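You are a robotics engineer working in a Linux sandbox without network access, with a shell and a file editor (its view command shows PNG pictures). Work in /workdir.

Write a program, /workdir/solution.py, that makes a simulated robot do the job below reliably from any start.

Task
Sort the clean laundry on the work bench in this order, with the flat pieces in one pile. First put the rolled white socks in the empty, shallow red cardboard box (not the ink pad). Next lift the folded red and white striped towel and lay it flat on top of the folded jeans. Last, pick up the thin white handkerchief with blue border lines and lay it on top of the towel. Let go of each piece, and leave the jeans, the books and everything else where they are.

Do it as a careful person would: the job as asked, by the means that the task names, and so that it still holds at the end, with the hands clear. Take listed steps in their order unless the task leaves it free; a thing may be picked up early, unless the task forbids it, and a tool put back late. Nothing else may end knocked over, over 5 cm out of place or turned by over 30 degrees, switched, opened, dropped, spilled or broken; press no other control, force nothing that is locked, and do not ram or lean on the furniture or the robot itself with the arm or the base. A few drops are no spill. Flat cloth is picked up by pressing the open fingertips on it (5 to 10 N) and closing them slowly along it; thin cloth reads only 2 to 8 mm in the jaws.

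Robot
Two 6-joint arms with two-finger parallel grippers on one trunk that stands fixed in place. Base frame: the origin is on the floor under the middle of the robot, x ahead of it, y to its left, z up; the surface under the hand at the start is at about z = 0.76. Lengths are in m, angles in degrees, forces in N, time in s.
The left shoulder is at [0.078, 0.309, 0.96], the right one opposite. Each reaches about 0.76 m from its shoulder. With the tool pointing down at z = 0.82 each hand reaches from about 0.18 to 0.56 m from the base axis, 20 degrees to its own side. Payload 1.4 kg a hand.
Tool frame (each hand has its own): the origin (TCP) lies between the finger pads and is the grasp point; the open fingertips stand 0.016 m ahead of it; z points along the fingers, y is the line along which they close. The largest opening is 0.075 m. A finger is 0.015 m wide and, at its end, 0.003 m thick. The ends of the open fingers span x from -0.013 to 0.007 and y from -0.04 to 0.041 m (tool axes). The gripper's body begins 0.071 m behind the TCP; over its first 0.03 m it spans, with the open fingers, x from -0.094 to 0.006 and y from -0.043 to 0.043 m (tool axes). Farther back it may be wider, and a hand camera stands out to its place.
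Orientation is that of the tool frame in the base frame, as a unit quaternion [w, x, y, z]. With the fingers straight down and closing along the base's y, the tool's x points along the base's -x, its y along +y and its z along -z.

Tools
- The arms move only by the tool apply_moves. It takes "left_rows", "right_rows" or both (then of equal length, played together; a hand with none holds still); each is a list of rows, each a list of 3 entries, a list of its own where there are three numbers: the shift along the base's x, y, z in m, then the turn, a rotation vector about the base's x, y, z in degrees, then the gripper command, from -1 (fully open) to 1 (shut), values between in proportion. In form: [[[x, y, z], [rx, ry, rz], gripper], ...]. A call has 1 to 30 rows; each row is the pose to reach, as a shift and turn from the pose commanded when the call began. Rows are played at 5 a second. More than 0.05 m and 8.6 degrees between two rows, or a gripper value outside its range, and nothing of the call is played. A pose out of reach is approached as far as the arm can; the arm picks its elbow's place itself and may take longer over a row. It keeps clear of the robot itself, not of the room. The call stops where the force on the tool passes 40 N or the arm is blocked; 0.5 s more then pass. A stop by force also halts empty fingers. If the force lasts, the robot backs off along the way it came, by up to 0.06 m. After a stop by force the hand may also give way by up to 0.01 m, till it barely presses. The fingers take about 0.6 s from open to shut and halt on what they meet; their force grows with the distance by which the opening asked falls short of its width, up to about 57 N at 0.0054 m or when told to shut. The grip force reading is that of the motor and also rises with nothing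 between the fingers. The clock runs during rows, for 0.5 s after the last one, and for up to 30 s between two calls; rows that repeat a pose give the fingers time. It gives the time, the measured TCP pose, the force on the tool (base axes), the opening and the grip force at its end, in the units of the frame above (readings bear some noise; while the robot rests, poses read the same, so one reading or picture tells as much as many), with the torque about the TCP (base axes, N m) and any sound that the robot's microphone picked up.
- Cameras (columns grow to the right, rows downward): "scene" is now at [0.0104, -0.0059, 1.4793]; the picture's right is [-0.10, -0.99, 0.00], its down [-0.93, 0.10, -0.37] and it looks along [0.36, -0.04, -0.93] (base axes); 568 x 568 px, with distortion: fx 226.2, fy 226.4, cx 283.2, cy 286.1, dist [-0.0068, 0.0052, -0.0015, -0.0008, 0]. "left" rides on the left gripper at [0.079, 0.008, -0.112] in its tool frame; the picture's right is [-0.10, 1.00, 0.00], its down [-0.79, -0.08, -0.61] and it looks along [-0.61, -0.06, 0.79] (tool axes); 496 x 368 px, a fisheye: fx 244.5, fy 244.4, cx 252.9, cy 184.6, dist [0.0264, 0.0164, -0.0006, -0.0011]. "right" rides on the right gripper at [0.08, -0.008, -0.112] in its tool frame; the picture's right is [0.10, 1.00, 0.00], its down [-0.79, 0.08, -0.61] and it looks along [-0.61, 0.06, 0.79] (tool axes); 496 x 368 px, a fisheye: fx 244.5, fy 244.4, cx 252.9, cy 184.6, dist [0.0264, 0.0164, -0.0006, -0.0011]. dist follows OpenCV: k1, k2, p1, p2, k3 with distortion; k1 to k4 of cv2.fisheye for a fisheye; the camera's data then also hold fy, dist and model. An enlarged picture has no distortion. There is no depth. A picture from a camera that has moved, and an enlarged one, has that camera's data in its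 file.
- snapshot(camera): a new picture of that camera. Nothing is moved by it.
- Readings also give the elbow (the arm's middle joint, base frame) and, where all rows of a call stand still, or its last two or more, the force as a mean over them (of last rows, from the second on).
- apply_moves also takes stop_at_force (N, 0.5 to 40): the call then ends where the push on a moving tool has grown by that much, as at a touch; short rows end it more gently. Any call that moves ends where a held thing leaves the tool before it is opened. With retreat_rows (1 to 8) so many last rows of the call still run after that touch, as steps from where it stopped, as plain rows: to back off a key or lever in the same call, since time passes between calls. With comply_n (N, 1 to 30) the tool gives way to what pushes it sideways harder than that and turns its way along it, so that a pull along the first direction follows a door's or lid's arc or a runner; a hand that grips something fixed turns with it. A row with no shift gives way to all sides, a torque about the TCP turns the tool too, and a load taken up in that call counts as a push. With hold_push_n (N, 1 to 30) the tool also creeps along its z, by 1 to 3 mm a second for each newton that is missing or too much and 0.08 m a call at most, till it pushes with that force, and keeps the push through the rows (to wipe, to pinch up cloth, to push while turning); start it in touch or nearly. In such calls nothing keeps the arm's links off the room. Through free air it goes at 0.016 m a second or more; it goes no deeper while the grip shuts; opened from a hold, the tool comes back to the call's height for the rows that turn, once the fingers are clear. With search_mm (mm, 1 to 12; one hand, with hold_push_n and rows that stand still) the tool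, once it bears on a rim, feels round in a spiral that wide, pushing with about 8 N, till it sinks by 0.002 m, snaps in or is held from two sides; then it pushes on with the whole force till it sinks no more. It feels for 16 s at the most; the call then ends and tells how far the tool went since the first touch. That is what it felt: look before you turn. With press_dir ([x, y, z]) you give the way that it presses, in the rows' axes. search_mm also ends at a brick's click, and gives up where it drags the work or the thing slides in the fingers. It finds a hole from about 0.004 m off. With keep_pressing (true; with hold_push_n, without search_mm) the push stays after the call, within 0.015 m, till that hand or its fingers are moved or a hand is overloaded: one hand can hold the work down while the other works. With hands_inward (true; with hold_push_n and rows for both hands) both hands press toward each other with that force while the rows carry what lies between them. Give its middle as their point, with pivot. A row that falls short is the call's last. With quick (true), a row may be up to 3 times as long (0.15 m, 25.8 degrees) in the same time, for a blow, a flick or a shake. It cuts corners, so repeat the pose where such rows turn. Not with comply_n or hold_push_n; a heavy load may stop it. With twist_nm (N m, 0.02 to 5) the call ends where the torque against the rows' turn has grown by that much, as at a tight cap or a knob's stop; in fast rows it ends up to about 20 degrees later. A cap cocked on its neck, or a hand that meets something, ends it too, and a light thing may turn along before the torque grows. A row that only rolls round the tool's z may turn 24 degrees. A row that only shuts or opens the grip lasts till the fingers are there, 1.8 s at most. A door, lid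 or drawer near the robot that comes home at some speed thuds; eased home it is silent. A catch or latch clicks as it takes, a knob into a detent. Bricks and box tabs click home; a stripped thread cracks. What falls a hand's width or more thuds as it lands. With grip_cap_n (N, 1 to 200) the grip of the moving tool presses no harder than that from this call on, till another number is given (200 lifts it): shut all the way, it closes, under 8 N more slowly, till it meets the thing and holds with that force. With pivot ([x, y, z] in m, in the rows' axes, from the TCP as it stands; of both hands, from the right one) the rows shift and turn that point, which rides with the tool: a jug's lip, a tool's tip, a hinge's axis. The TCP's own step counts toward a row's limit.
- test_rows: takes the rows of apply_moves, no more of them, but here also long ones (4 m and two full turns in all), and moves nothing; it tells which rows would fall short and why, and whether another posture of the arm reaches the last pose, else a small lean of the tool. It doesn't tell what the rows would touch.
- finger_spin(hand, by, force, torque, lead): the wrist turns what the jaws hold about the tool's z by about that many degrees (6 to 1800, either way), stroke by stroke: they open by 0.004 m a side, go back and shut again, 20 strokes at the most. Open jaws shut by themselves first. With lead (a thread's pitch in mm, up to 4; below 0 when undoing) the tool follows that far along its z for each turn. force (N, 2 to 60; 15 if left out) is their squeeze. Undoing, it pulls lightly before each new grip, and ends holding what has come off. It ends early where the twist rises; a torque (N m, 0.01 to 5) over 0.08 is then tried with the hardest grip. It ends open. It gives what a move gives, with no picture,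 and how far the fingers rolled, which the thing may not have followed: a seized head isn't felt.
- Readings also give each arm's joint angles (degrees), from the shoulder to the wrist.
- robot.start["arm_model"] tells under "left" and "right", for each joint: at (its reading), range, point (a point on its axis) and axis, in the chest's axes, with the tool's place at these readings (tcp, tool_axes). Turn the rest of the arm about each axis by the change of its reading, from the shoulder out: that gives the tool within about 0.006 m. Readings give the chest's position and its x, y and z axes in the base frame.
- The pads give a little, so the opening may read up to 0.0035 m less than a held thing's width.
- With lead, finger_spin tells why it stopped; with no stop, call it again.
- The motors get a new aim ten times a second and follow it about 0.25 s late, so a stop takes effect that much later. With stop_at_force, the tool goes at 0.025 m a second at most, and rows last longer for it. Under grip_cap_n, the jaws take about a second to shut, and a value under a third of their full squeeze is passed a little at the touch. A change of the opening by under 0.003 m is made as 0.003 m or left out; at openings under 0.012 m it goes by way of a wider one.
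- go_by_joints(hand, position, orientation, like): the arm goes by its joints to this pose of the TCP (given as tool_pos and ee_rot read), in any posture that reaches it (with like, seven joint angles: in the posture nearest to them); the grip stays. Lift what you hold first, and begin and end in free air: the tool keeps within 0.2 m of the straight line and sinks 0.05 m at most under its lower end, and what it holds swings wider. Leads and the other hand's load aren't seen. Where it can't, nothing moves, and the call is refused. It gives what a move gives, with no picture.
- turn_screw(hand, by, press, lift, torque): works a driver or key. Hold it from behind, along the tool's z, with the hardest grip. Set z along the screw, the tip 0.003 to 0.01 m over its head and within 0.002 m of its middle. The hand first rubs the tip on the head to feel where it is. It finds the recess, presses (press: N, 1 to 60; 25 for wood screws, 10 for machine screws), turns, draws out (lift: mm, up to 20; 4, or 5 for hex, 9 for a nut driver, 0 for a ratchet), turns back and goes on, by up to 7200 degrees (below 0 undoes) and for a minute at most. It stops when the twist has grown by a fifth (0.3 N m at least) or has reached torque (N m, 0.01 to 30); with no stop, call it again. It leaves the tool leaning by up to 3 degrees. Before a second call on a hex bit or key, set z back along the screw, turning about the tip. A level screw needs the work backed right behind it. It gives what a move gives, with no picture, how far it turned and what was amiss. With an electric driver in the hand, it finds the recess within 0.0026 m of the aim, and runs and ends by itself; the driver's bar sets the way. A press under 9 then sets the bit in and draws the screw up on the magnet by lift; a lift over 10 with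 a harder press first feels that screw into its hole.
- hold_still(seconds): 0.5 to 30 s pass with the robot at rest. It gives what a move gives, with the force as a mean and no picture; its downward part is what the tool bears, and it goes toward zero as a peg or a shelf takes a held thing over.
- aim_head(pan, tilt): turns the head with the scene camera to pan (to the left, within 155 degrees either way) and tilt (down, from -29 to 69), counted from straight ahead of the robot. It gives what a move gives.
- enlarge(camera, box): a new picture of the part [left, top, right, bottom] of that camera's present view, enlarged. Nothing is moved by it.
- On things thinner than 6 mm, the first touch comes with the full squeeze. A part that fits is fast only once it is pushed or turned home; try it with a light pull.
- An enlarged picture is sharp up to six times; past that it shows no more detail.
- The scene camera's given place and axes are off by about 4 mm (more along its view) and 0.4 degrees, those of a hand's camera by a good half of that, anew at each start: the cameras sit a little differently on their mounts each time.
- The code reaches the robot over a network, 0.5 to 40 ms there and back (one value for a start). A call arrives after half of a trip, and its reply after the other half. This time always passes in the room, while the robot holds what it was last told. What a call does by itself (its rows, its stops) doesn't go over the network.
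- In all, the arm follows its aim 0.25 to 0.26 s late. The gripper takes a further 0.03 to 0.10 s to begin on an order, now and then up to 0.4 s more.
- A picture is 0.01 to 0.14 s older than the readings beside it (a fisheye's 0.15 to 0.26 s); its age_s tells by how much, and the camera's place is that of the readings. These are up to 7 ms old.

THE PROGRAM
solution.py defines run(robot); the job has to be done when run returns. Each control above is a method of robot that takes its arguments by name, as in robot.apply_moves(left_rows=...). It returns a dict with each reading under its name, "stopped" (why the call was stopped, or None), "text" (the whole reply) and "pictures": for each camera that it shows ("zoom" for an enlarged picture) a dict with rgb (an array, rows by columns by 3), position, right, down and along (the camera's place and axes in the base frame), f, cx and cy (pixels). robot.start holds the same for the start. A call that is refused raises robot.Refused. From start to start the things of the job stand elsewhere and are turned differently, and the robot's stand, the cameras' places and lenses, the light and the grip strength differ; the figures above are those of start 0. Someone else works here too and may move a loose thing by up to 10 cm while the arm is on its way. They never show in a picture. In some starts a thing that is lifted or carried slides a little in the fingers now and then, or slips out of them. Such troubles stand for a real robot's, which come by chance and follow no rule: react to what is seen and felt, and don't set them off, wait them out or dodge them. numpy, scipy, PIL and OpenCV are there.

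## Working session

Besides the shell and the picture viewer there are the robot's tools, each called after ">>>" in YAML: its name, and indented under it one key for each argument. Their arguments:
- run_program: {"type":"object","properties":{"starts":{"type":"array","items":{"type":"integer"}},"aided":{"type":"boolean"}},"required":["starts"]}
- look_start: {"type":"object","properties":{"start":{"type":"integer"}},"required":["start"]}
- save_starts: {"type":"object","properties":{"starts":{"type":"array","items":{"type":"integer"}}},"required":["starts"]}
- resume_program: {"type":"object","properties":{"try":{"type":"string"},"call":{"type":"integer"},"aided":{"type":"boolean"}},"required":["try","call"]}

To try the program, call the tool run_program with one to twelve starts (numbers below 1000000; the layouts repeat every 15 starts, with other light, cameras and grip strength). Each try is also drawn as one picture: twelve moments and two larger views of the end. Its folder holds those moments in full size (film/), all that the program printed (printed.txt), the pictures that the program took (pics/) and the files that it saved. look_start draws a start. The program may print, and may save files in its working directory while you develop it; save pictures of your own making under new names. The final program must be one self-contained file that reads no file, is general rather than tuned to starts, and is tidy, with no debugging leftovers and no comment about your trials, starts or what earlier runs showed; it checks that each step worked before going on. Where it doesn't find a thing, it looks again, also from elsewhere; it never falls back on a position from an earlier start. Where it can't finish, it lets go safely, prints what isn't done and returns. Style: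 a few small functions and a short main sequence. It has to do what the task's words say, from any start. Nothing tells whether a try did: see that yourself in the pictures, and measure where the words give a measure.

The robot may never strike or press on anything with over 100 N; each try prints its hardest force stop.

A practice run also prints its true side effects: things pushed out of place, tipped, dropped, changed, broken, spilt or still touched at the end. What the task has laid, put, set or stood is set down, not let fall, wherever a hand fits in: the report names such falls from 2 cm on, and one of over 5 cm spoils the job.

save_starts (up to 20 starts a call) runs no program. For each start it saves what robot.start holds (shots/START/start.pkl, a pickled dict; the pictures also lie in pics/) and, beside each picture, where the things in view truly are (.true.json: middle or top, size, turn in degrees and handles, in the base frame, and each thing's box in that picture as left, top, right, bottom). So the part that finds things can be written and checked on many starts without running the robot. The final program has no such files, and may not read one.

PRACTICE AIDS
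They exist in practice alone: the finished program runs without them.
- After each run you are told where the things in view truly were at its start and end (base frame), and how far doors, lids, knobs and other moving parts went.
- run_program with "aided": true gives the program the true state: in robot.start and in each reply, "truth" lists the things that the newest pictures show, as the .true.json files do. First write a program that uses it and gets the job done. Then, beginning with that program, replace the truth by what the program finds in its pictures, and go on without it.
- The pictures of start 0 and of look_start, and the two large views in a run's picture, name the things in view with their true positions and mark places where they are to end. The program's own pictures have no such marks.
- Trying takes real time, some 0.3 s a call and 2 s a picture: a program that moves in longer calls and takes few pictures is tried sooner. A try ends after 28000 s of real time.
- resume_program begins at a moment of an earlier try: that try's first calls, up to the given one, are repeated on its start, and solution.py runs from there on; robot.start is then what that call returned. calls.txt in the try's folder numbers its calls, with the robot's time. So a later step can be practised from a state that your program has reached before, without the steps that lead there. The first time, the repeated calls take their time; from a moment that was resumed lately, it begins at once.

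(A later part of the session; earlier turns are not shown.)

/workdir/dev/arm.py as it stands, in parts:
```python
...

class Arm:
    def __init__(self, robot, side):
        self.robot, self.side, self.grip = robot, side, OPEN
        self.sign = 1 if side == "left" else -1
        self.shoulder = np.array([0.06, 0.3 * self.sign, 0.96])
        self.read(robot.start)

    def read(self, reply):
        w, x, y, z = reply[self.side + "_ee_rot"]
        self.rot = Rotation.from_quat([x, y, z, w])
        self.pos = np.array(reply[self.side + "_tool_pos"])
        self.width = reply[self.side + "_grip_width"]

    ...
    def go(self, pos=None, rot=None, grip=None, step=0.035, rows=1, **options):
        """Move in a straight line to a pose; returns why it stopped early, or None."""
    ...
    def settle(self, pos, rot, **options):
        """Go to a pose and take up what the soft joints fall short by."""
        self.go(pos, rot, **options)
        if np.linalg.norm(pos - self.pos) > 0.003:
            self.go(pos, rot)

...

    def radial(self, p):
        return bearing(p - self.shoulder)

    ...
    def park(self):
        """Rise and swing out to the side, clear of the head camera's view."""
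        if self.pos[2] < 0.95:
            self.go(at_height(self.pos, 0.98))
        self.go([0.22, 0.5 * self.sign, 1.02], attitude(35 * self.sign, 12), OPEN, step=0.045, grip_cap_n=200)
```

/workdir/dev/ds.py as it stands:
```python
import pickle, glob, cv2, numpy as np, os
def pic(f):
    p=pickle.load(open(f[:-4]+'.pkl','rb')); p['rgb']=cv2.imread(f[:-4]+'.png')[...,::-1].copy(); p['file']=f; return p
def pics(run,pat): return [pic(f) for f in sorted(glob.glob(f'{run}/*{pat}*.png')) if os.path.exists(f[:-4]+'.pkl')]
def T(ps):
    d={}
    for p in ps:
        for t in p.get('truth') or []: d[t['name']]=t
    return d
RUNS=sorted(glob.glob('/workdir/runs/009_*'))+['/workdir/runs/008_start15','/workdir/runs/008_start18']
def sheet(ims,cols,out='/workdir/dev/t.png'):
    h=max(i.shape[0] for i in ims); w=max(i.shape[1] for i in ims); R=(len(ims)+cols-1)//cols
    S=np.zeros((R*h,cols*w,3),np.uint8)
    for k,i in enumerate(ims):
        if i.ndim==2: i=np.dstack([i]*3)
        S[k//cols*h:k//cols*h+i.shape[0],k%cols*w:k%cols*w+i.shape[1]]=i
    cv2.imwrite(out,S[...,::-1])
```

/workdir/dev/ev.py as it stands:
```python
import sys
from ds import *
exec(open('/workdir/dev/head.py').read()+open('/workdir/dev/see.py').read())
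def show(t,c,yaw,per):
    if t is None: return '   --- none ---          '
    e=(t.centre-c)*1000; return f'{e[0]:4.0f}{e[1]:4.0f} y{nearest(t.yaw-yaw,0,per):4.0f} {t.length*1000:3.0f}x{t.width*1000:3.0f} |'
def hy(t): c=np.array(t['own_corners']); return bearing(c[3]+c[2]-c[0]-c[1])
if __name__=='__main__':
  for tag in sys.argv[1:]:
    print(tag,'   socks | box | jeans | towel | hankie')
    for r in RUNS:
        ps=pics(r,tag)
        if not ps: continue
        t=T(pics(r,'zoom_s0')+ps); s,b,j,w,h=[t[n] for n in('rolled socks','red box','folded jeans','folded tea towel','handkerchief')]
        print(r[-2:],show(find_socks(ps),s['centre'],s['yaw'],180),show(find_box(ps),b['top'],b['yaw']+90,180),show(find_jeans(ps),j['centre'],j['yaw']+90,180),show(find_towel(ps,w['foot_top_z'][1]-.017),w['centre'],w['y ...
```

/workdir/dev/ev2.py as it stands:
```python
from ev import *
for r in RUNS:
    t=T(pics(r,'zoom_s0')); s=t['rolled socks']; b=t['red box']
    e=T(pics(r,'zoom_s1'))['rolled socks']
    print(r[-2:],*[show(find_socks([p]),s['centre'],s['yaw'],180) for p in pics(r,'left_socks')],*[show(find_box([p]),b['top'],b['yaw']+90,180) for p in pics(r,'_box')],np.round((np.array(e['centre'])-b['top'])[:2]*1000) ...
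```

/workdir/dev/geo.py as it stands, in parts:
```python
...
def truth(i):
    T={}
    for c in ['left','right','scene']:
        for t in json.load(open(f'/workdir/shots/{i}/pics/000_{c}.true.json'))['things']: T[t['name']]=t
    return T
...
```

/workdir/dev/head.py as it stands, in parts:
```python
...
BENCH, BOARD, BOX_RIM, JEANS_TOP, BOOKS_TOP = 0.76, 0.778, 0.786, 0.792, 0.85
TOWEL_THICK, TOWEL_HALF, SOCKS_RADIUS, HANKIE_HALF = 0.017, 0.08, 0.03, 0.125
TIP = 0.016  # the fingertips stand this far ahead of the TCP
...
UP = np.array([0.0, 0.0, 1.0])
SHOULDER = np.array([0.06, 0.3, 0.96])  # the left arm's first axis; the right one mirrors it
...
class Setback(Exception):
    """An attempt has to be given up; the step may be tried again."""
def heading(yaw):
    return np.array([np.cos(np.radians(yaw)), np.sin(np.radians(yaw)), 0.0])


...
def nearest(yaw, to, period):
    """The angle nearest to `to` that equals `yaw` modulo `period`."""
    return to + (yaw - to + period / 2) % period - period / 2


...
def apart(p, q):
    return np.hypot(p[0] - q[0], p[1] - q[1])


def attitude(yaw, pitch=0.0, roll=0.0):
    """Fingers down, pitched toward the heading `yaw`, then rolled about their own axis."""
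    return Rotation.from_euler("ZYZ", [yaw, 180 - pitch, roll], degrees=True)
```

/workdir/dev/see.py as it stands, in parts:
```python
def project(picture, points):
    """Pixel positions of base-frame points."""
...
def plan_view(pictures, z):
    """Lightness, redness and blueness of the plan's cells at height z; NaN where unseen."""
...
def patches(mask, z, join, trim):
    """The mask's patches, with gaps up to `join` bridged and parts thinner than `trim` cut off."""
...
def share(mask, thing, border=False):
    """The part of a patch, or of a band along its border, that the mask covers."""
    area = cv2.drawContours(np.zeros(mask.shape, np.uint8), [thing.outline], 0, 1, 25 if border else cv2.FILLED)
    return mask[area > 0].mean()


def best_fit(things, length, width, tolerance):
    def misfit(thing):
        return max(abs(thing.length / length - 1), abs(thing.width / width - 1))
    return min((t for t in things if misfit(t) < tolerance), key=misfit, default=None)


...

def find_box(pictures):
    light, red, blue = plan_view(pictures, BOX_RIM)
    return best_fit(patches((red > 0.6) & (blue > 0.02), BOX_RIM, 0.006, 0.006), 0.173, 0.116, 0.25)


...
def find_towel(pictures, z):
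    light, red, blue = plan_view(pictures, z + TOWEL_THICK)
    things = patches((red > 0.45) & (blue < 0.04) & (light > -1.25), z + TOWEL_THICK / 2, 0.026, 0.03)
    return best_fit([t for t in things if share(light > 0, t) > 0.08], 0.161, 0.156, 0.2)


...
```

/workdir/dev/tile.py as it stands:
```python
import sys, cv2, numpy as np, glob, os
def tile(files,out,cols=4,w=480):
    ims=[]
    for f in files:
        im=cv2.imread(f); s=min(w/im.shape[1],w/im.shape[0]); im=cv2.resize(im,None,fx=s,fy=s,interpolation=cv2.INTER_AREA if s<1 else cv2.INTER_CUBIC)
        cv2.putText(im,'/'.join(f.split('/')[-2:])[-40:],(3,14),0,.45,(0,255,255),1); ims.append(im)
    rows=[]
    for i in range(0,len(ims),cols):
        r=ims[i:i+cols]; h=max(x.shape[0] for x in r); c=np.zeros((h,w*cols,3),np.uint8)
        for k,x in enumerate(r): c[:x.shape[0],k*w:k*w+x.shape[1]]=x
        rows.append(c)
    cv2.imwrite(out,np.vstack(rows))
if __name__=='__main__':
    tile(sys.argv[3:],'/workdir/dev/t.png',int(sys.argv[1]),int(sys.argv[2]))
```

```bash
cd /workdir/dev; python3 - <<'EOF'
s=open('see.py').read()
a=s.index('def best_fit'); b=s.index('def find_box')
s=s[:a]+'''def misfit(thing, length, width):
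    return max(abs(thing.length / length - 1), abs(thing.width / width - 1))


def best_fit(things, length, width, tolerance):
    fits = [thing for thing in things if misfit(thing, length, width) < tolerance]
    return min(fits, key=lambda thing: misfit(thing, length, width), default=None)


def find_socks(pictures):
    """A pale roll that wood or the red box surrounds."""
    z = BENCH + SOCKS_RADIUS
    light, red, blue = plan_view(pictures, z)
    socks, best = None, 0.15
    for tint, shade in ((0.3, -0.7), (0.2, -0.7), (0.1, -0.7), (0.3, 0.05), (0.3, 0.3)):
        for thing in patches((red - blue < tint) & (light > shade), z, 0.008, 0.024):
            if misfit(thing, 0.105, 0.063) < 0.3 and apart(thing.centre, SHOULDER) < 0.56:
                score = share(red - blue > tint, thing, border=True) - misfit(thing, 0.105, 0.063)
                if score > best:
                    socks, best = thing, score + 0.05
    return socks


'''+s[b:]
open('see.py','w').write(s)
EOF
python3 ev2.py | cut -c1-55 | paste - -;  python3 ev.py zoom_s0 zoom_s1 | cut -c1-30 | paste - - - - -
```

```text
31    9  -2 y   2 100x 57 |   11   2 y   1 105x 58 |  -	32   -0   3 y   1 101x 58 |   -1   5 y   1 105x 58 |   
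34    2  -1 y  -1 100x 58 |    3   1 y  -1 104x 56 |  -	35    4  -4 y  -2  99x 57 |    4  -4 y  -1 102x 56 |   
36    2  -4 y   0 100x 58 |  -43  35 y  -2  84x 57 |  -	37   -2  -9 y   1  98x 57 |    2  -6 y   1 100x 55 |   
38   -2  -7 y  -2 101x 58 |   -2  -5 y  -1 105x 58 |  -	39   -7  10 y  -2 100x 56 |   -6   7 y  -3 102x 56 |   
40   -7 -13 y  -1  96x 58 |   -2 -12 y   0  96x 56 |  -	41    8  -0 y  -3 101x 57 |    5   3 y  -3 105x 59 |  -
42    6  -1 y   3  97x 58 |    7  -1 y   2 101x 57 |  -	43   12   8 y   3 102x 59 |   10   9 y   3 105x 57 |   
15   -1  -5 y  -1 102x 59 |    2  -1 y  -1 107x 60 |   	18    0  -3 y  -2 102x 58 |    2  -1 y  -2 102x 58 |   
zoom_s0    socks | box | jeans	31    8   2 y   0 119x 59 |   	32   -1   7 y  -0 113x 63 |   	34   -2   6 y  -1 114x 62 |   	35    7   9 y   0 120x 58 |   
36    7   1 y  -1 101x 65 |   	37    2   7 y   1 113x 59 |   	38    4  -1 y  -1 102x 70 |   	39   -2  -1 y   0 109x 59 |   	40  -14   6 y   1  96x 75 |  -
41   -6   9 y   0 112x 59 |   	42   -5   0 y  -0  95x 67 |  -	43   -2   6 y   3 114x 59 |   	15   -2  10 y  -0 120x 58 |   	18   10  14 y   0 116x 61 |   
zoom_s1    socks | box | jeans	31    6  -2 y  -1 103x 64 |   	32    9   5 y   1 100x 66 |   	34   -4  -0 y  -0  98x 64 |   	35    1  10 y   0 101x 67 |   
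36   10   3 y  -0 108x 59 |   	37   -2   7 y   0 101x 67 |   	38    8  -1 y   0 100x 65 |   	39    1  -4 y   0 104x 60 |   	40   -5   4 y   0 108x 64 |  -
41    2   8 y   0 105x 59 |   	42   -3   2 y  -1 104x 59 |  -	43    4   3 y  -0 103x 59 |   	15    6  10 y  -0  94x 67 |   	18    7  13 y  -1 105x 69 |   
```

```bash
cd /workdir/dev; cp arm.py arm_old.py; cp steps.py steps_old.py; python3 - <<'EOF'
s=open('arm_old.py').read()
s='\n\n'+s[s.index('class Arm'):]
s=s.replace("np.array([0.06, 0.3 * self.sign, 0.96])","SHOULDER * [1, self.sign, 1]")
s=s.replace('''    def radial(self''','''    def look(self):
        return [self.robot.snapshot(camera=self.side)["pictures"][self.side]]

    def radial(self''')
open('arm.py','w').write(s)
EOF
cat > look.py <<'EOF'


def overview(robot):
    """Two enlarged pictures of the head camera that together cover the bench."""
    lens = robot.start["pictures"]["scene"]
    halves = np.array([[-0.88, -0.55, 0.1, 0.43], [-0.1, -0.55, 0.88, 0.43]])
    boxes = (halves * lens["f"] + [lens["cx"], lens["cy"]] * 2).clip(0, len(lens["rgb"]) - 1)
    return [robot.enlarge(camera="scene", box=box)["pictures"]["zoom"] for box in boxes.astype(int).tolist()]


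def survey(robot, **finders):
    """Find the named things, from other head poses if need be."""
    for pan, tilt in ((0, 60), (14, 54), (-14, 66)):
        robot.aim_head(pan=pan, tilt=tilt)
        pictures = overview(robot)
        found = {name: find(pictures) for name, find in finders.items()}
        if all(found.values()):
            return list(found.values())
    raise Setback("cannot see the " + " or the ".join(name for name in found if not found[name]))
EOF
cat > spy.py <<'EOF'


import pickle
def log(*a):
    with open('log.txt','a') as f: f.write(' '.join(str(x) for x in a)+'\n')
np.set_printoptions(precision=3,suppress=True,linewidth=200)
class Spy:
    def __init__(s,r):
        s._r=r; s.start=r.start; s.Refused=r.Refused; s.T={}; s.n=0; s.tag=''; s.state=None
        if 'scene' not in (s.start.get('pictures') or {}): s.start=dict(s.start,pictures=r.snapshot(camera='scene')['pictures'])
    def __getattr__(s,name):
        def f(**kw):
            import sys
            r=getattr(s._r,name)(**kw)
            extra=[ln[:200] for ln in r['text'].split('\n') if 'joints allow' not in ln and not ln.startswith(('clock','left_','right_','chest','head'))]
            if name=='apply_moves':
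                for h in ('left','right'):
                    if h+'_rows' not in kw: continue
                    rows=kw[h+'_rows']
                    log(f"t={r['clock']:.1f} {h[0]} n={len(rows)} d={np.array(rows[-1][0])} g={rows[-1][2]:.1f} -> {np.array(r[h+'_tool_pos'])} F{r[h+'_ft_force']} w={r[h+'_grip_width']} q{[int(x) for x in r[h+'_joint angles']]}",*['\n    ! '+e for e in extra])
            elif name=='test_rows': log('   test',extra)
            if r.get('pictures') and name in('snapshot','enlarge'):
                for k,p in r['pictures'].items():
                    fr=sys._getframe(1); tag=s.tag
                    while fr and not tag:
                        tag=next((w for w in('socks','towel','hankie','box') if w in fr.f_code.co_name),''); fr=fr.f_back
                    s.n+=1; nm=f'{s.n:02d}_{k}_{tag}'; cv2.imwrite(nm+'.png',p['rgb'][...,::-1]); q={a:b for a,b in p.items() if a!='rgb'}; q['truth']=r.get('truth'); q['state']=s.state; pickle.dump(q,open(nm+'.pkl','wb')); log('   pic',nm)
                for t in r.get('truth') or []:
                    if t['name']=='red box': t=dict(t,centre=t['top'])
                    if t['name'] in ('rolled socks','red box','folded jeans','folded tea towel','handkerchief'):
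                        o=s.T.get(t['name']); s.T[t['name']]=t
                        if o is None or np.linalg.norm(np.subtract(o['centre'],t['centre']))>.002: log('      TRUE',nm,t['name'],t['centre'],t.get('yaw',''),t.get('tilt',''),t.get('lies_open',''))
            if name=='apply_moves': s.state={k:v for k,v in r.items() if k.startswith(('left_','right_'))}
            return r
        return f
def _trace(name):
    f=globals()[name]
    def g(*a,**k):
        t=f(*a,**k); log('   ',name,(t.centre,round(t.yaw),round(t.length,3),round(t.width,3)) if isinstance(t,Thing) else t); return t
    globals()[name]=g
for _n in list(globals()):
    if _n.startswith('find_') or _n in('towel_offset',): _trace(_n)
_run=run
def run(robot): _run(Spy(robot))
EOF
cat > c1.py <<'EOF'


def run(robot):
    left,right=Arm(robot,'left'),Arm(robot,'right'); left.park(); right.park(); robot.tag='s0'
    towel,=survey(robot,towel=lambda p:find_towel(p,BOOKS_TOP)); towel=towel._replace(yaw=nearest(towel.yaw,0,90))
    ahead, across = heading(towel.yaw), heading(towel.yaw + 90)
    tip = towel.centre - ahead * (0.082 - 0.015) + across * 0.036
    if apart(tip,left.shoulder) < 0.745:
        arm, yaw = left, towel.yaw - 82
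        arm.go([0.42, 0.05, 1.0], attitude(-45, 65, 45))
    else:
        tip = towel.centre - ahead * (0.082 - 0.019)
        arm, yaw = right, right.radial(tip) + 55
        arm.go([0.36, -0.45, 1.0], attitude(10, 55, 45))
    rot = attitude(yaw, 75, 90); along = rot.apply(UP); grasp = tip - along * TIP
    back = heading(yaw) * (0.075 if arm is left else 0.05)
    pickle.dump(dict(towel=tuple(towel),tip=tip,grasp=grasp),open('plan.pkl','wb'))
    def look(t,z=False):
        robot.tag=t; arm.look()
        if z:
            p=robot.snapshot(camera='scene')['pictures']['scene']; u,v=project(p,tip); robot.enlarge(camera='scene',box=[int(u-55),int(v-60),int(u+55),int(v+50)])
    arm.settle(grasp-back+UP*.1+(ahead*.06 if arm is left else 0),rot); look('P1')
    arm.settle(grasp-back+UP*.06+(ahead*.03 if arm is left else 0),rot); look('P2')
    arm.settle(grasp-back+UP*.04-ahead*.01,rot); look('P3')
    arm.settle(grasp-back+UP*.01-ahead*.015,rot); look('P4',True)
EOF
cat head.py see.py look.py arm.py c1.py spy.py > ../solution.py; python3 -c "
from geo import *
for i in range(15): print(i,truth(i)['folded tea towel']['centre'],end='; ')"
```

```text
0 [0.416, -0.457, 0.858]; 1 [0.449, -0.309, 0.858]; 2 [0.494, -0.467, 0.858]; 3 [0.402, -0.286, 0.858]; 4 [0.366, -0.39, 0.858]; 5 [0.424, -0.3, 0.858]; 6 [0.414, -0.401, 0.858]; 7 [0.438, -0.336, 0.858]; 8 [0.386, -0.39, 0.858]; 9 [0.39, -0.519, 0.858]; 10 [0.435, -0.309, 0.858]; 11 [0.413, -0.429, 0.858]; 12 [0.38, -0.333, 0.858]; 13 [0.362, -0.402, 0.858]; 14 [0.422, -0.402, 0.858]; 
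```

>>> run_program:
  starts: [43,45,47,48,54,50,56,49]
  aided: true

```text
start 43: the program ran to its end; ended at 18 s after 19 calls; force stops 0; side effects: none; picture: runs/012_start43/film.png
truly, at the start (base frame, m): rolled socks middle [0.329, 0.309, 0.79], turned -138.0 degrees; red box top [0.333, 0.138, 0.764], turned -101.0 degrees; folded tea towel middle [0.362, -0.402, 0.858], turned -95.0 degrees; folded jeans middle [0.399, -0.102, 0.776], turned -92.0 degrees; handkerchief middle [0.612, 0.201, 0.779], its own corners [[0.499, 0.336, 0.779], [0.48, 0.088, 0.78], [0.727, 0.071, 0.779], [0.747, 0.311, 0.781]], 100% lying open; red card box middle [0.333, 0.138, 0.773], turned -101.0 degrees; book middle [0.373, -0.395, 0.835], turned -95.0 degrees; book middle [0.373, -0.395, 0.805], turned -95.0 degrees; book middle [0.373, -0.395, 0.775], turned -95.0 degrees; rubber stamp middle [0.63, -0.327, 0.799], turned -95.0 degrees; right bench drawer middle [0.364, -0.379, 0.645], slid to 0.0 (shut 0.0, open 0.32); left bench drawer middle [0.418, 0.229, 0.645], slid to 0.0 (shut 0.0, open 0.32); sponge middle [0.682, -0.081, 0.776]; cassette middle [0.454, -0.553, 0.764], turned -105.0 degrees
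truly, at the end (base frame, m): rolled socks middle [0.329, 0.309, 0.79], turned -138.0 degrees; red box top [0.333, 0.138, 0.764], turned -101.0 degrees; folded tea towel middle [0.362, -0.402, 0.858], turned -95.0 degrees; folded jeans middle [0.399, -0.102, 0.776], turned -92.0 degrees; handkerchief middle [0.612, 0.201, 0.779], its own corners [[0.499, 0.336, 0.779], [0.48, 0.088, 0.78], [0.727, 0.071, 0.779], [0.747, 0.311, 0.781]], 100% lying open; book middle [0.373, -0.395, 0.835], turned -95.0 degrees; book middle [0.373, -0.395, 0.805], turned -95.0 degrees; book middle [0.373, -0.395, 0.775], turned -95.0 degrees; recipe card middle [0.209, -0.601, 0.761], turned -95.0 degrees; recipe card middle [0.313, -0.61, 0.761], turned -95.0 degrees; cassette middle [0.454, -0.553, 0.764], turned -105.0 degrees; rubber stamp middle [0.63, -0.327, 0.799], turned -95.0 degrees; cassette middle [0.438, -0.682, 0.764], turned -87.0 degrees; red card box middle [0.333, 0.138, 0.773], turned -101.0 degrees; disc player play key middle [0.585, -0.549, 0.801], slid to -0.0 (shut 0.0, open 0.002); disc player skip key middle [0.582, -0.578, 0.801], slid to -0.0 (shut 0.0, open 0.002)
truly, parts that move: right bench drawer slides from 0 (shut) to 320 (open) mm: 0 at the start, 0 to 0 on the way, 0 at the end; left bench drawer slides from 0 (shut) to 320 (open) mm: 0 at the start, 0 to 0 on the way, 0 at the end; disc player play key slides from 0 (shut) to 2 (open) mm: -0 at the start, -0 to -0 on the way, -0 at the end; disc player skip key slides from 0 (shut) to 2 (open) mm: -0 at the start, -0 to -0 on the way, -0 at the end; disc player open catch slides from 0 (shut) to 6 (open) mm: -0 at the start, -0 to -0 on the way, -0 at the end

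start 45: the program ran to its end; ended at 14 s after 19 calls; force stops 0; side effects: none; picture: runs/012_start45/film.png
truly, at the start (base frame, m): rolled socks middle [0.379, 0.4, 0.79], turned -140.0 degrees; red box top [0.373, 0.214, 0.764], turned -162.0 degrees; folded tea towel middle [0.416, -0.457, 0.858], turned -90.0 degrees; folded jeans middle [0.444, -0.179, 0.776], turned 95.0 degrees; handkerchief middle [0.607, 0.167, 0.779], its own corners [[0.481, 0.291, 0.779], [0.485, 0.042, 0.78], [0.733, 0.049, 0.779], [0.73, 0.29, 0.781]], 100% lying open; red card box middle [0.373, 0.214, 0.773], turned -162.0 degrees; book middle [0.426, -0.449, 0.835], turned -90.0 degrees; book middle [0.426, -0.449, 0.805], turned -90.0 degrees; book middle [0.426, -0.449, 0.775], turned -90.0 degrees; iron middle [0.68, 0.407, 0.921], turned -98.0 degrees; iron heat dial middle [0.68, 0.404, 0.909], turned to 0.0 degrees (shut 0.0, open 270.0); table ironing board middle [0.606, 0.268, 0.769], turned -90.0 degrees
truly, at the end (base frame, m): rolled socks middle [0.379, 0.4, 0.79], turned -140.0 degrees; red box top [0.373, 0.214, 0.764], turned -162.0 degrees; folded tea towel middle [0.416, -0.457, 0.858], turned -90.0 degrees; folded jeans middle [0.444, -0.179, 0.776], turned 95.0 degrees; handkerchief middle [0.607, 0.167, 0.779], its own corners [[0.481, 0.291, 0.779], [0.485, 0.042, 0.78], [0.733, 0.049, 0.779], [0.73, 0.29, 0.781]], 100% lying open; book middle [0.426, -0.449, 0.835], turned -90.0 degrees; book middle [0.426, -0.449, 0.805], turned -90.0 degrees; book middle [0.426, -0.449, 0.775], turned -90.0 degrees; recipe card middle [0.282, -0.669, 0.761], turned -90.0 degrees; recipe card middle [0.387, -0.669, 0.761], turned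 -90.0 degrees; right bench drawer middle [0.415, -0.434, 0.645], slid to 0.0 (shut 0.0, open 0.32); cassette middle [0.522, -0.598, 0.764], turned -100.0 degrees; cassette middle [0.518, -0.728, 0.764], turned -82.0 degrees; disc player play key middle [0.652, -0.582, 0.801], slid to -0.0 (shut 0.0, open 0.002); disc player skip key middle [0.652, -0.611, 0.801], slid to -0.0 (shut 0.0, open 0.002); disc player open catch middle [0.677, -0.587, 0.807], slid to -0.0 (shut 0.0, open 0.006)
truly, parts that move: iron heat dial turns from 0 (shut) to 270 (open) degrees: 0 at the start, 0 to 0 on the way, 0 at the end; right bench drawer slides from 0 (shut) to 320 (open) mm: 0 at the start, 0 to 0 on the way, 0 at the end; disc player play key slides from 0 (shut) to 2 (open) mm: -0 at the start, -0 to -0 on the way, -0 at the end; disc player skip key slides from 0 (shut) to 2 (open) mm: -0 at the start, -0 to -0 on the way, -0 at the end; disc player open catch slides from 0 (shut) to 6 (open) mm: -0 at the start, -0 to -0 on the way, -0 at the end

start 47: the program ran to its end; ended at 13 s after 18 calls; force stops 0; side effects: none; picture: runs/012_start47/film.png
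truly, at the start (base frame, m): rolled socks middle [0.428, 0.284, 0.79], turned -115.0 degrees; red box top [0.414, 0.122, 0.764], turned -7.0 degrees; folded tea towel middle [0.494, -0.467, 0.858], turned -91.0 degrees; folded jeans middle [0.533, -0.17, 0.776], turned -96.0 degrees; handkerchief middle [0.705, 0.15, 0.779], its own corners [[0.583, 0.278, 0.779], [0.58, 0.029, 0.78], [0.828, 0.028, 0.779], [0.832, 0.27, 0.781]], 100% lying open; book middle [0.505, -0.459, 0.835], turned -91.0 degrees; book middle [0.505, -0.459, 0.805], turned -91.0 degrees; book middle [0.505, -0.459, 0.775], turned -91.0 degrees; red card box middle [0.414, 0.122, 0.773], turned -7.0 degrees; right bench drawer middle [0.494, -0.444, 0.645], slid to 0.0 (shut 0.0, open 0.32)
truly, at the end (base frame, m): rolled socks middle [0.428, 0.284, 0.79], turned -115.0 degrees; red box top [0.414, 0.122, 0.764], turned -7.0 degrees; folded tea towel middle [0.494, -0.467, 0.858], turned -91.0 degrees; folded jeans middle [0.533, -0.17, 0.776], turned -96.0 degrees; handkerchief middle [0.705, 0.15, 0.779], its own corners [[0.583, 0.278, 0.779], [0.58, 0.029, 0.78], [0.828, 0.028, 0.779], [0.832, 0.27, 0.781]], 100% lying open; book middle [0.505, -0.459, 0.835], turned -91.0 degrees; book middle [0.505, -0.459, 0.805], turned -91.0 degrees; book middle [0.505, -0.459, 0.775], turned -91.0 degrees; recipe card middle [0.354, -0.675, 0.761], turned -91.0 degrees; recipe card middle [0.459, -0.678, 0.761], turned -91.0 degrees; right bench drawer middle [0.494, -0.444, 0.645], slid to 0.0 (shut 0.0, open 0.32); cassette middle [0.596, -0.611, 0.764], turned -101.0 degrees; cassette middle [0.588, -0.741, 0.764], turned -83.0 degrees; disc player play key middle [0.726, -0.6, 0.801],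 slid to -0.0 (shut 0.0, open 0.002); disc player skip key middle [0.725, -0.629, 0.801], slid to -0.0 (shut 0.0, open 0.002); disc player open catch middle [0.751, -0.605, 0.807], slid to -0.0 (shut 0.0, open 0.006)
truly, parts that move: right bench drawer slides from 0 (shut) to 320 (open) mm: 0 at the start, 0 to 0 on the way, 0 at the end; disc player play key slides from 0 (shut) to 2 (open) mm: -0 at the start, -0 to -0 on the way, -0 at the end; disc player skip key slides from 0 (shut) to 2 (open) mm: -0 at the start, -0 to -0 on the way, -0 at the end; disc player open catch slides from 0 (shut) to 6 (open) mm: -0 at the start, -0 to -0 on the way, -0 at the end

start 48: the program ran to its end; ended at 17 s after 18 calls; force stops 0; side effects: none; picture: runs/012_start48/film.png
truly, at the start (base frame, m): rolled socks middle [0.24, 0.423, 0.79], turned 92.0 degrees; red box top [0.367, 0.279, 0.764], turned 5.0 degrees; folded tea towel middle [0.402, -0.286, 0.858], turned -89.0 degrees; folded jeans middle [0.36, -0.016, 0.776], turned -84.0 degrees; handkerchief middle [0.588, 0.34, 0.779], its own corners [[0.461, 0.462, 0.779], [0.467, 0.214, 0.78], [0.715, 0.223, 0.779], [0.71, 0.464, 0.781]], 100% lying open; red card box middle [0.367, 0.279, 0.773], turned 5.0 degrees; book middle [0.412, -0.277, 0.835], turned -89.0 degrees; book middle [0.412, -0.277, 0.805], turned -89.0 degrees; book middle [0.412, -0.277, 0.775], turned -89.0 degrees; left bench drawer middle [0.391, 0.348, 0.645], slid to 0.0 (shut 0.0, open 0.32); table ironing board middle [0.586, 0.441, 0.769], turned -89.0 degrees; right bench drawer middle [0.401, -0.262, 0.645], slid to 0.0 (shut 0.0, open 0.32)
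truly, at the end (base frame, m): rolled socks middle [0.24, 0.423, 0.79], turned 92.0 degrees; folded tea towel middle [0.402, -0.286, 0.858], turned -89.0 degrees; folded jeans middle [0.36, -0.016, 0.776], turned -84.0 degrees; handkerchief middle [0.588, 0.34, 0.779], its own corners [[0.461, 0.462, 0.779], [0.467, 0.214, 0.78], [0.715, 0.223, 0.779], [0.71, 0.464, 0.781]], 100% lying open; book middle [0.412, -0.277, 0.835], turned -89.0 degrees; book middle [0.412, -0.277, 0.805], turned -89.0 degrees; book middle [0.412, -0.277, 0.775], turned -89.0 degrees; recipe card middle [0.271, -0.499, 0.761], turned -89.0 degrees; right bench drawer middle [0.401, -0.262, 0.645], slid to 0.0 (shut 0.0, open 0.32); recipe card middle [0.376, -0.498, 0.761], turned -89.0 degrees; cassette middle [0.509, -0.426, 0.764], turned -99.0 degrees; rubber stamp middle [0.661, -0.183, 0.799], turned -89.0 degrees; cassette middle [0.506, -0.556, 0.764], turned -81.0 degrees; disc player play key middle [0.639, -0.408, 0.801], slid to -0.0 (shut 0.0, open 0.002); fabric mist bottle middle [0.431, -0.851, 1.191], turned -99.0 degrees; eject key middle [0.541, -0.779, 0.905], slid to -0.0 (shut 0.0, open 0.008)
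truly, parts that move: left bench drawer slides from 0 (shut) to 320 (open) mm: 0 at the start, 0 to 0 on the way, 0 at the end; right bench drawer slides from 0 (shut) to 320 (open) mm: 0 at the start, 0 to 0 on the way, 0 at the end; eject key slides from 0 (shut) to 8 (open) mm: -0 at the start, -0 to -0 on the way, -0 at the end; disc player play key slides from 0 (shut) to 2 (open) mm: -0 at the start, -0 to -0 on the way, -0 at the end; disc player open catch slides from 0 (shut) to 6 (open) mm: -0 at the start, -0 to -0 on the way, -0 at the end; disc player skip key slides from 0 (shut) to 2 (open) mm: -0 at the start, -0 to -0 on the way, -0 at the end

start 54: the program ran to its end; ended at 13 s after 19 calls; force stops 0; side effects: none; picture: runs/012_start54/film.png
truly, at the start (base frame, m): rolled socks middle [0.4, 0.228, 0.79], turned 64.0 degrees; red box top [0.313, 0.054, 0.764], turned 94.0 degrees; folded tea towel middle [0.39, -0.519, 0.858], turned -96.0 degrees; folded jeans middle [0.461, -0.215, 0.776], turned -96.0 degrees; handkerchief middle [0.647, 0.082, 0.779], its own corners [[0.535, 0.218, 0.779], [0.512, -0.03, 0.78], [0.76, -0.049, 0.779], [0.782, 0.191, 0.781]], 100% lying open; book middle [0.401, -0.511, 0.835], turned -96.0 degrees; book middle [0.401, -0.511, 0.805], turned -96.0 degrees; book middle [0.401, -0.511, 0.775], turned -96.0 degrees; red card box middle [0.313, 0.054, 0.773], turned 94.0 degrees; right bench drawer middle [0.392, -0.495, 0.645], slid to 0.0 (shut 0.0, open 0.32)
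truly, at the end (base frame, m): rolled socks middle [0.4, 0.228, 0.79], turned 64.0 degrees; red box top [0.313, 0.054, 0.764], turned 94.0 degrees; folded tea towel middle [0.39, -0.519, 0.858], turned -96.0 degrees; folded jeans middle [0.461, -0.215, 0.776], turned -96.0 degrees; handkerchief middle [0.647, 0.082, 0.779], its own corners [[0.535, 0.218, 0.779], [0.512, -0.03, 0.78], [0.76, -0.049, 0.779], [0.782, 0.191, 0.781]], 100% lying open; book middle [0.401, -0.511, 0.835], turned -96.0 degrees; book middle [0.401, -0.511, 0.805], turned -96.0 degrees; book middle [0.401, -0.511, 0.775], turned -96.0 degrees; recipe card middle [0.235, -0.715, 0.761], turned -96.0 degrees; recipe card middle [0.339, -0.726, 0.761], turned -96.0 degrees; right bench drawer middle [0.392, -0.495, 0.645], slid to 0.0 (shut 0.0, open 0.32); cassette middle [0.48, -0.67, 0.764], turned -106.0 degrees; cassette middle [0.463, -0.799, 0.764], turned -88.0 degrees; disc player play key middle [0.611, -0.668, 0.801], slid to -0.0 (shut 0.0, open 0.002); disc player skip key middle [0.608, -0.697, 0.801], slid to -0.0 (shut 0.0, open 0.002); disc player open catch middle [0.636, -0.675, 0.807], slid to -0.0 (shut 0.0, open 0.006)
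truly, parts that move: right bench drawer slides from 0 (shut) to 320 (open) mm: 0 at the start, 0 to 0 on the way, 0 at the end; disc player play key slides from 0 (shut) to 2 (open) mm: -0 at the start, -0 to -0 on the way, -0 at the end; disc player skip key slides from 0 (shut) to 2 (open) mm: -0 at the start, -0 to -0 on the way, -0 at the end; disc player open catch slides from 0 (shut) to 6 (open) mm: -0 at the start, -0 to -0 on the way, -0 at the end

start 50: the program ran to its end; ended at 16 s after 17 calls; force stops 0; side effects: none; picture: runs/012_start50/film.png
truly, at the start (base frame, m): rolled socks middle [0.298, 0.477, 0.79], turned 61.0 degrees; red box top [0.346, 0.26, 0.764], turned 2.0 degrees; folded tea towel middle [0.424, -0.3, 0.858], turned -86.0 degrees; folded jeans middle [0.398, -0.029, 0.776], turned -88.0 degrees; handkerchief middle [0.572, 0.336, 0.779], its own corners [[0.438, 0.451, 0.779], [0.459, 0.203, 0.78], [0.706, 0.227, 0.779], [0.686, 0.468, 0.781]], 100% lying open; red card box middle [0.346, 0.26, 0.773], turned 2.0 degrees; book middle [0.434, -0.29, 0.835], turned -86.0 degrees; book middle [0.434, -0.29, 0.805], turned -86.0 degrees; left bench drawer middle [0.375, 0.332, 0.645], slid to 0.0 (shut 0.0, open 0.32); book middle [0.434, -0.29, 0.775], turned -86.0 degrees; table ironing board middle [0.564, 0.436, 0.769], turned -86.0 degrees; right bench drawer middle [0.422, -0.276, 0.645], slid to 0.0 (shut 0.0, open 0.32)
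truly, at the end (base frame, m): rolled socks middle [0.298, 0.477, 0.79], turned 61.0 degrees; folded tea towel middle [0.424, -0.3, 0.858], turned -86.0 degrees; folded jeans middle [0.398, -0.029, 0.776], turned -88.0 degrees; handkerchief middle [0.572, 0.336, 0.779], its own corners [[0.438, 0.451, 0.779], [0.459, 0.203, 0.78], [0.706, 0.227, 0.779], [0.686, 0.468, 0.781]], 100% lying open; book middle [0.434, -0.29, 0.835], turned -86.0 degrees; book middle [0.434, -0.29, 0.805], turned -86.0 degrees; book middle [0.434, -0.29, 0.775], turned -86.0 degrees; right bench drawer middle [0.422, -0.276, 0.645], slid to 0.0 (shut 0.0, open 0.32); recipe card middle [0.306, -0.521, 0.761], turned -86.0 degrees; recipe card middle [0.41, -0.513, 0.761], turned -86.0 degrees; cassette middle [0.54, -0.433, 0.764], turned -96.0 degrees; rubber stamp middle [0.676, -0.182, 0.799], turned -86.0 degrees; cassette middle [0.544, -0.563, 0.764], turned -78.0 degrees; disc player play key middle [0.668, -0.408, 0.801], slid to -0.0 (shut 0.0, open 0.002); red card box middle [0.346, 0.26, 0.773], turned 2.0 degrees; sponge middle [0.687, 0.07, 0.776]
truly, parts that move: left bench drawer slides from 0 (shut) to 320 (open) mm: 0 at the start, 0 to 0 on the way, 0 at the end; right bench drawer slides from 0 (shut) to 320 (open) mm: 0 at the start, 0 to 0 on the way, 0 at the end; iron heat dial turns from 0 (shut) to 270 (open) degrees: 0 at the start, 0 to 0 on the way, 0 at the end; disc player play key slides from 0 (shut) to 2 (open) mm: -0 at the start, -0 to -0 on the way, -0 at the end; disc player open catch slides from 0 (shut) to 6 (open) mm: -0 at the start, -0 to -0 on the way, -0 at the end; disc player skip key slides from 0 (shut) to 2 (open) mm: -0 at the start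, -0 to -0 on the way, -0 at the end

start 56: the program ran to its end; ended at 19 s after 20 calls; force stops 0; side effects: none; picture: runs/012_start56/film.png
truly, at the start (base frame, m): rolled socks middle [0.396, 0.263, 0.79], turned -132.0 degrees; red box top [0.397, 0.12, 0.764], turned -98.0 degrees; folded tea towel middle [0.413, -0.429, 0.858], turned -95.0 degrees; folded jeans middle [0.481, -0.125, 0.776], turned -95.0 degrees; handkerchief middle [0.663, 0.174, 0.779], its own corners [[0.55, 0.309, 0.779], [0.53, 0.062, 0.78], [0.778, 0.045, 0.779], [0.798, 0.285, 0.781]], 100% lying open; red card box middle [0.397, 0.12, 0.773], turned -98.0 degrees; book middle [0.424, -0.421, 0.835], turned -95.0 degrees; book middle [0.424, -0.421, 0.805], turned -95.0 degrees; book middle [0.424, -0.421, 0.775], turned -95.0 degrees; right bench drawer middle [0.415, -0.405, 0.645], slid to 0.0 (shut 0.0, open 0.32); left bench drawer middle [0.469, 0.203, 0.645], slid to 0.0 (shut 0.0, open 0.32); rubber stamp middle [0.681, -0.353, 0.799], turned -95.0 degrees
truly, at the end (base frame, m): rolled socks middle [0.396, 0.263, 0.79], turned -132.0 degrees; folded tea towel middle [0.413, -0.429, 0.858], turned -95.0 degrees; folded jeans middle [0.481, -0.125, 0.776], turned -95.0 degrees; handkerchief middle [0.663, 0.174, 0.779], its own corners [[0.55, 0.309, 0.779], [0.53, 0.062, 0.78], [0.778, 0.045, 0.779], [0.798, 0.285, 0.781]], 100% lying open; book middle [0.424, -0.421, 0.835], turned -95.0 degrees; book middle [0.424, -0.421, 0.805], turned -95.0 degrees; book middle [0.424, -0.421, 0.775], turned -95.0 degrees; right bench drawer middle [0.415, -0.405, 0.645], slid to 0.0 (shut 0.0, open 0.32); recipe card middle [0.26, -0.627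, 0.761], turned -95.0 degrees; recipe card middle [0.365, -0.636, 0.761], turned -95.0 degrees; cassette middle [0.505, -0.579, 0.764], turned -105.0 degrees; rubber stamp middle [0.681, -0.353, 0.799], turned -95.0 degrees; red card box middle [0.397, 0.12, 0.773], turned -98.0 degrees; disc player play key middle [0.636, -0.575, 0.801], slid to -0.0 (shut 0.0, open 0.002); cassette middle [0.489, -0.708, 0.764], turned -87.0 degrees; sponge middle [0.733, -0.107, 0.776]
truly, parts that move: right bench drawer slides from 0 (shut) to 320 (open) mm: 0 at the start, 0 to 0 on the way, 0 at the end; left bench drawer slides from 0 (shut) to 320 (open) mm: 0 at the start, 0 to 0 on the way, 0 at the end; disc player play key slides from 0 (shut) to 2 (open) mm: -0 at the start, -0 to -0 on the way, -0 at the end; disc player open catch slides from 0 (shut) to 6 (open) mm: -0 at the start, -0 to -0 on the way, -0 at the end; disc player skip key slides from 0 (shut) to 2 (open) mm: -0 at the start, -0 to -0 on the way, -0 at the end

start 49: the program ran to its end; ended at 18 s after 19 calls; force stops 0; side effects: none; picture: runs/012_start49/film.png
truly, at the start (base frame, m): rolled socks middle [0.382, 0.45, 0.79], turned 91.0 degrees; red box top [0.301, 0.178, 0.764], turned 63.0 degrees; folded tea towel middle [0.366, -0.39, 0.858], turned -95.0 degrees; folded jeans middle [0.432, -0.086, 0.776], turned -95.0 degrees; handkerchief middle [0.613, 0.214, 0.779], its own corners [[0.499, 0.349, 0.779], [0.481, 0.101, 0.78], [0.728, 0.085, 0.779], [0.747, 0.326, 0.781]], 100% lying open; red card box middle [0.301, 0.178, 0.773], turned 63.0 degrees; book middle [0.377, -0.382, 0.835], turned -95.0 degrees; book middle [0.377, -0.382, 0.805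], turned -95.0 degrees; book middle [0.377, -0.382, 0.775], turned -95.0 degrees; left bench drawer middle [0.419, 0.241, 0.645], slid to 0.0 (shut 0.0, open 0.32); table ironing board middle [0.622, 0.314, 0.769], turned -95.0 degrees; rubber stamp middle [0.633, -0.314, 0.799], turned -95.0 degrees; right bench drawer middle [0.367, -0.366, 0.645], slid to 0.0 (shut 0.0, open 0.32)
truly, at the end (base frame, m): rolled socks middle [0.382, 0.45, 0.79], turned 91.0 degrees; folded tea towel middle [0.366, -0.39, 0.858], turned -95.0 degrees; folded jeans middle [0.432, -0.086, 0.776], turned -95.0 degrees; handkerchief middle [0.613, 0.214, 0.779], its own corners [[0.499, 0.349, 0.779], [0.481, 0.101, 0.78], [0.728, 0.085, 0.779], [0.747, 0.326, 0.781]], 100% lying open; book middle [0.377, -0.382, 0.835], turned -95.0 degrees; book middle [0.377, -0.382, 0.805], turned -95.0 degrees; book middle [0.377, -0.382, 0.775], turned -95.0 degrees; recipe card middle [0.213, -0.589, 0.761], turned -95.0 degrees; recipe card middle [0.318, -0.598, 0.761], turned -95.0 degrees; cassette middle [0.458, -0.54, 0.764], turned -105.0 degrees; rubber stamp middle [0.633, -0.314, 0.799], turned -95.0 degrees; cassette middle [0.442, -0.669, 0.764], turned -87.0 degrees; disc player play key middle [0.589, -0.536, 0.801], slid to -0.0 (shut 0.0, open 0.002); disc player skip key middle [0.587, -0.565, 0.801], slid to -0.0 (shut 0.0, open 0.002); red card box middle [0.301, 0.178, 0.773], turned 63.0 degrees; cassette middle [0.532, -0.672, 0.764], turned -100.0 degrees
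truly, parts that move: left bench drawer slides from 0 (shut) to 320 (open) mm: 0 at the start, 0 to 0 on the way, 0 at the end; right bench drawer slides from 0 (shut) to 320 (open) mm: 0 at the start, 0 to 0 on the way, 0 at the end; disc player play key slides from 0 (shut) to 2 (open) mm: -0 at the start, -0 to -0 on the way, -0 at the end; disc player skip key slides from 0 (shut) to 2 (open) mm: -0 at the start, -0 to -0 on the way, -0 at the end; disc player open catch slides from 0 (shut) to 6 (open) mm: -0 at the start, -0 to -0 on the way, -0 at the end
```

```bash
cd /workdir; grep -h "!" runs/012_*/log.txt | cut -c1-140 | sort | uniq -c; python3 dev/tile.py 5 380 $(for s in 43 45 47 48 54; do ls runs/012_start$s/*_{left,right,zoom}_P*.png 2>/dev/null; done)
```

```text
(no output)
```

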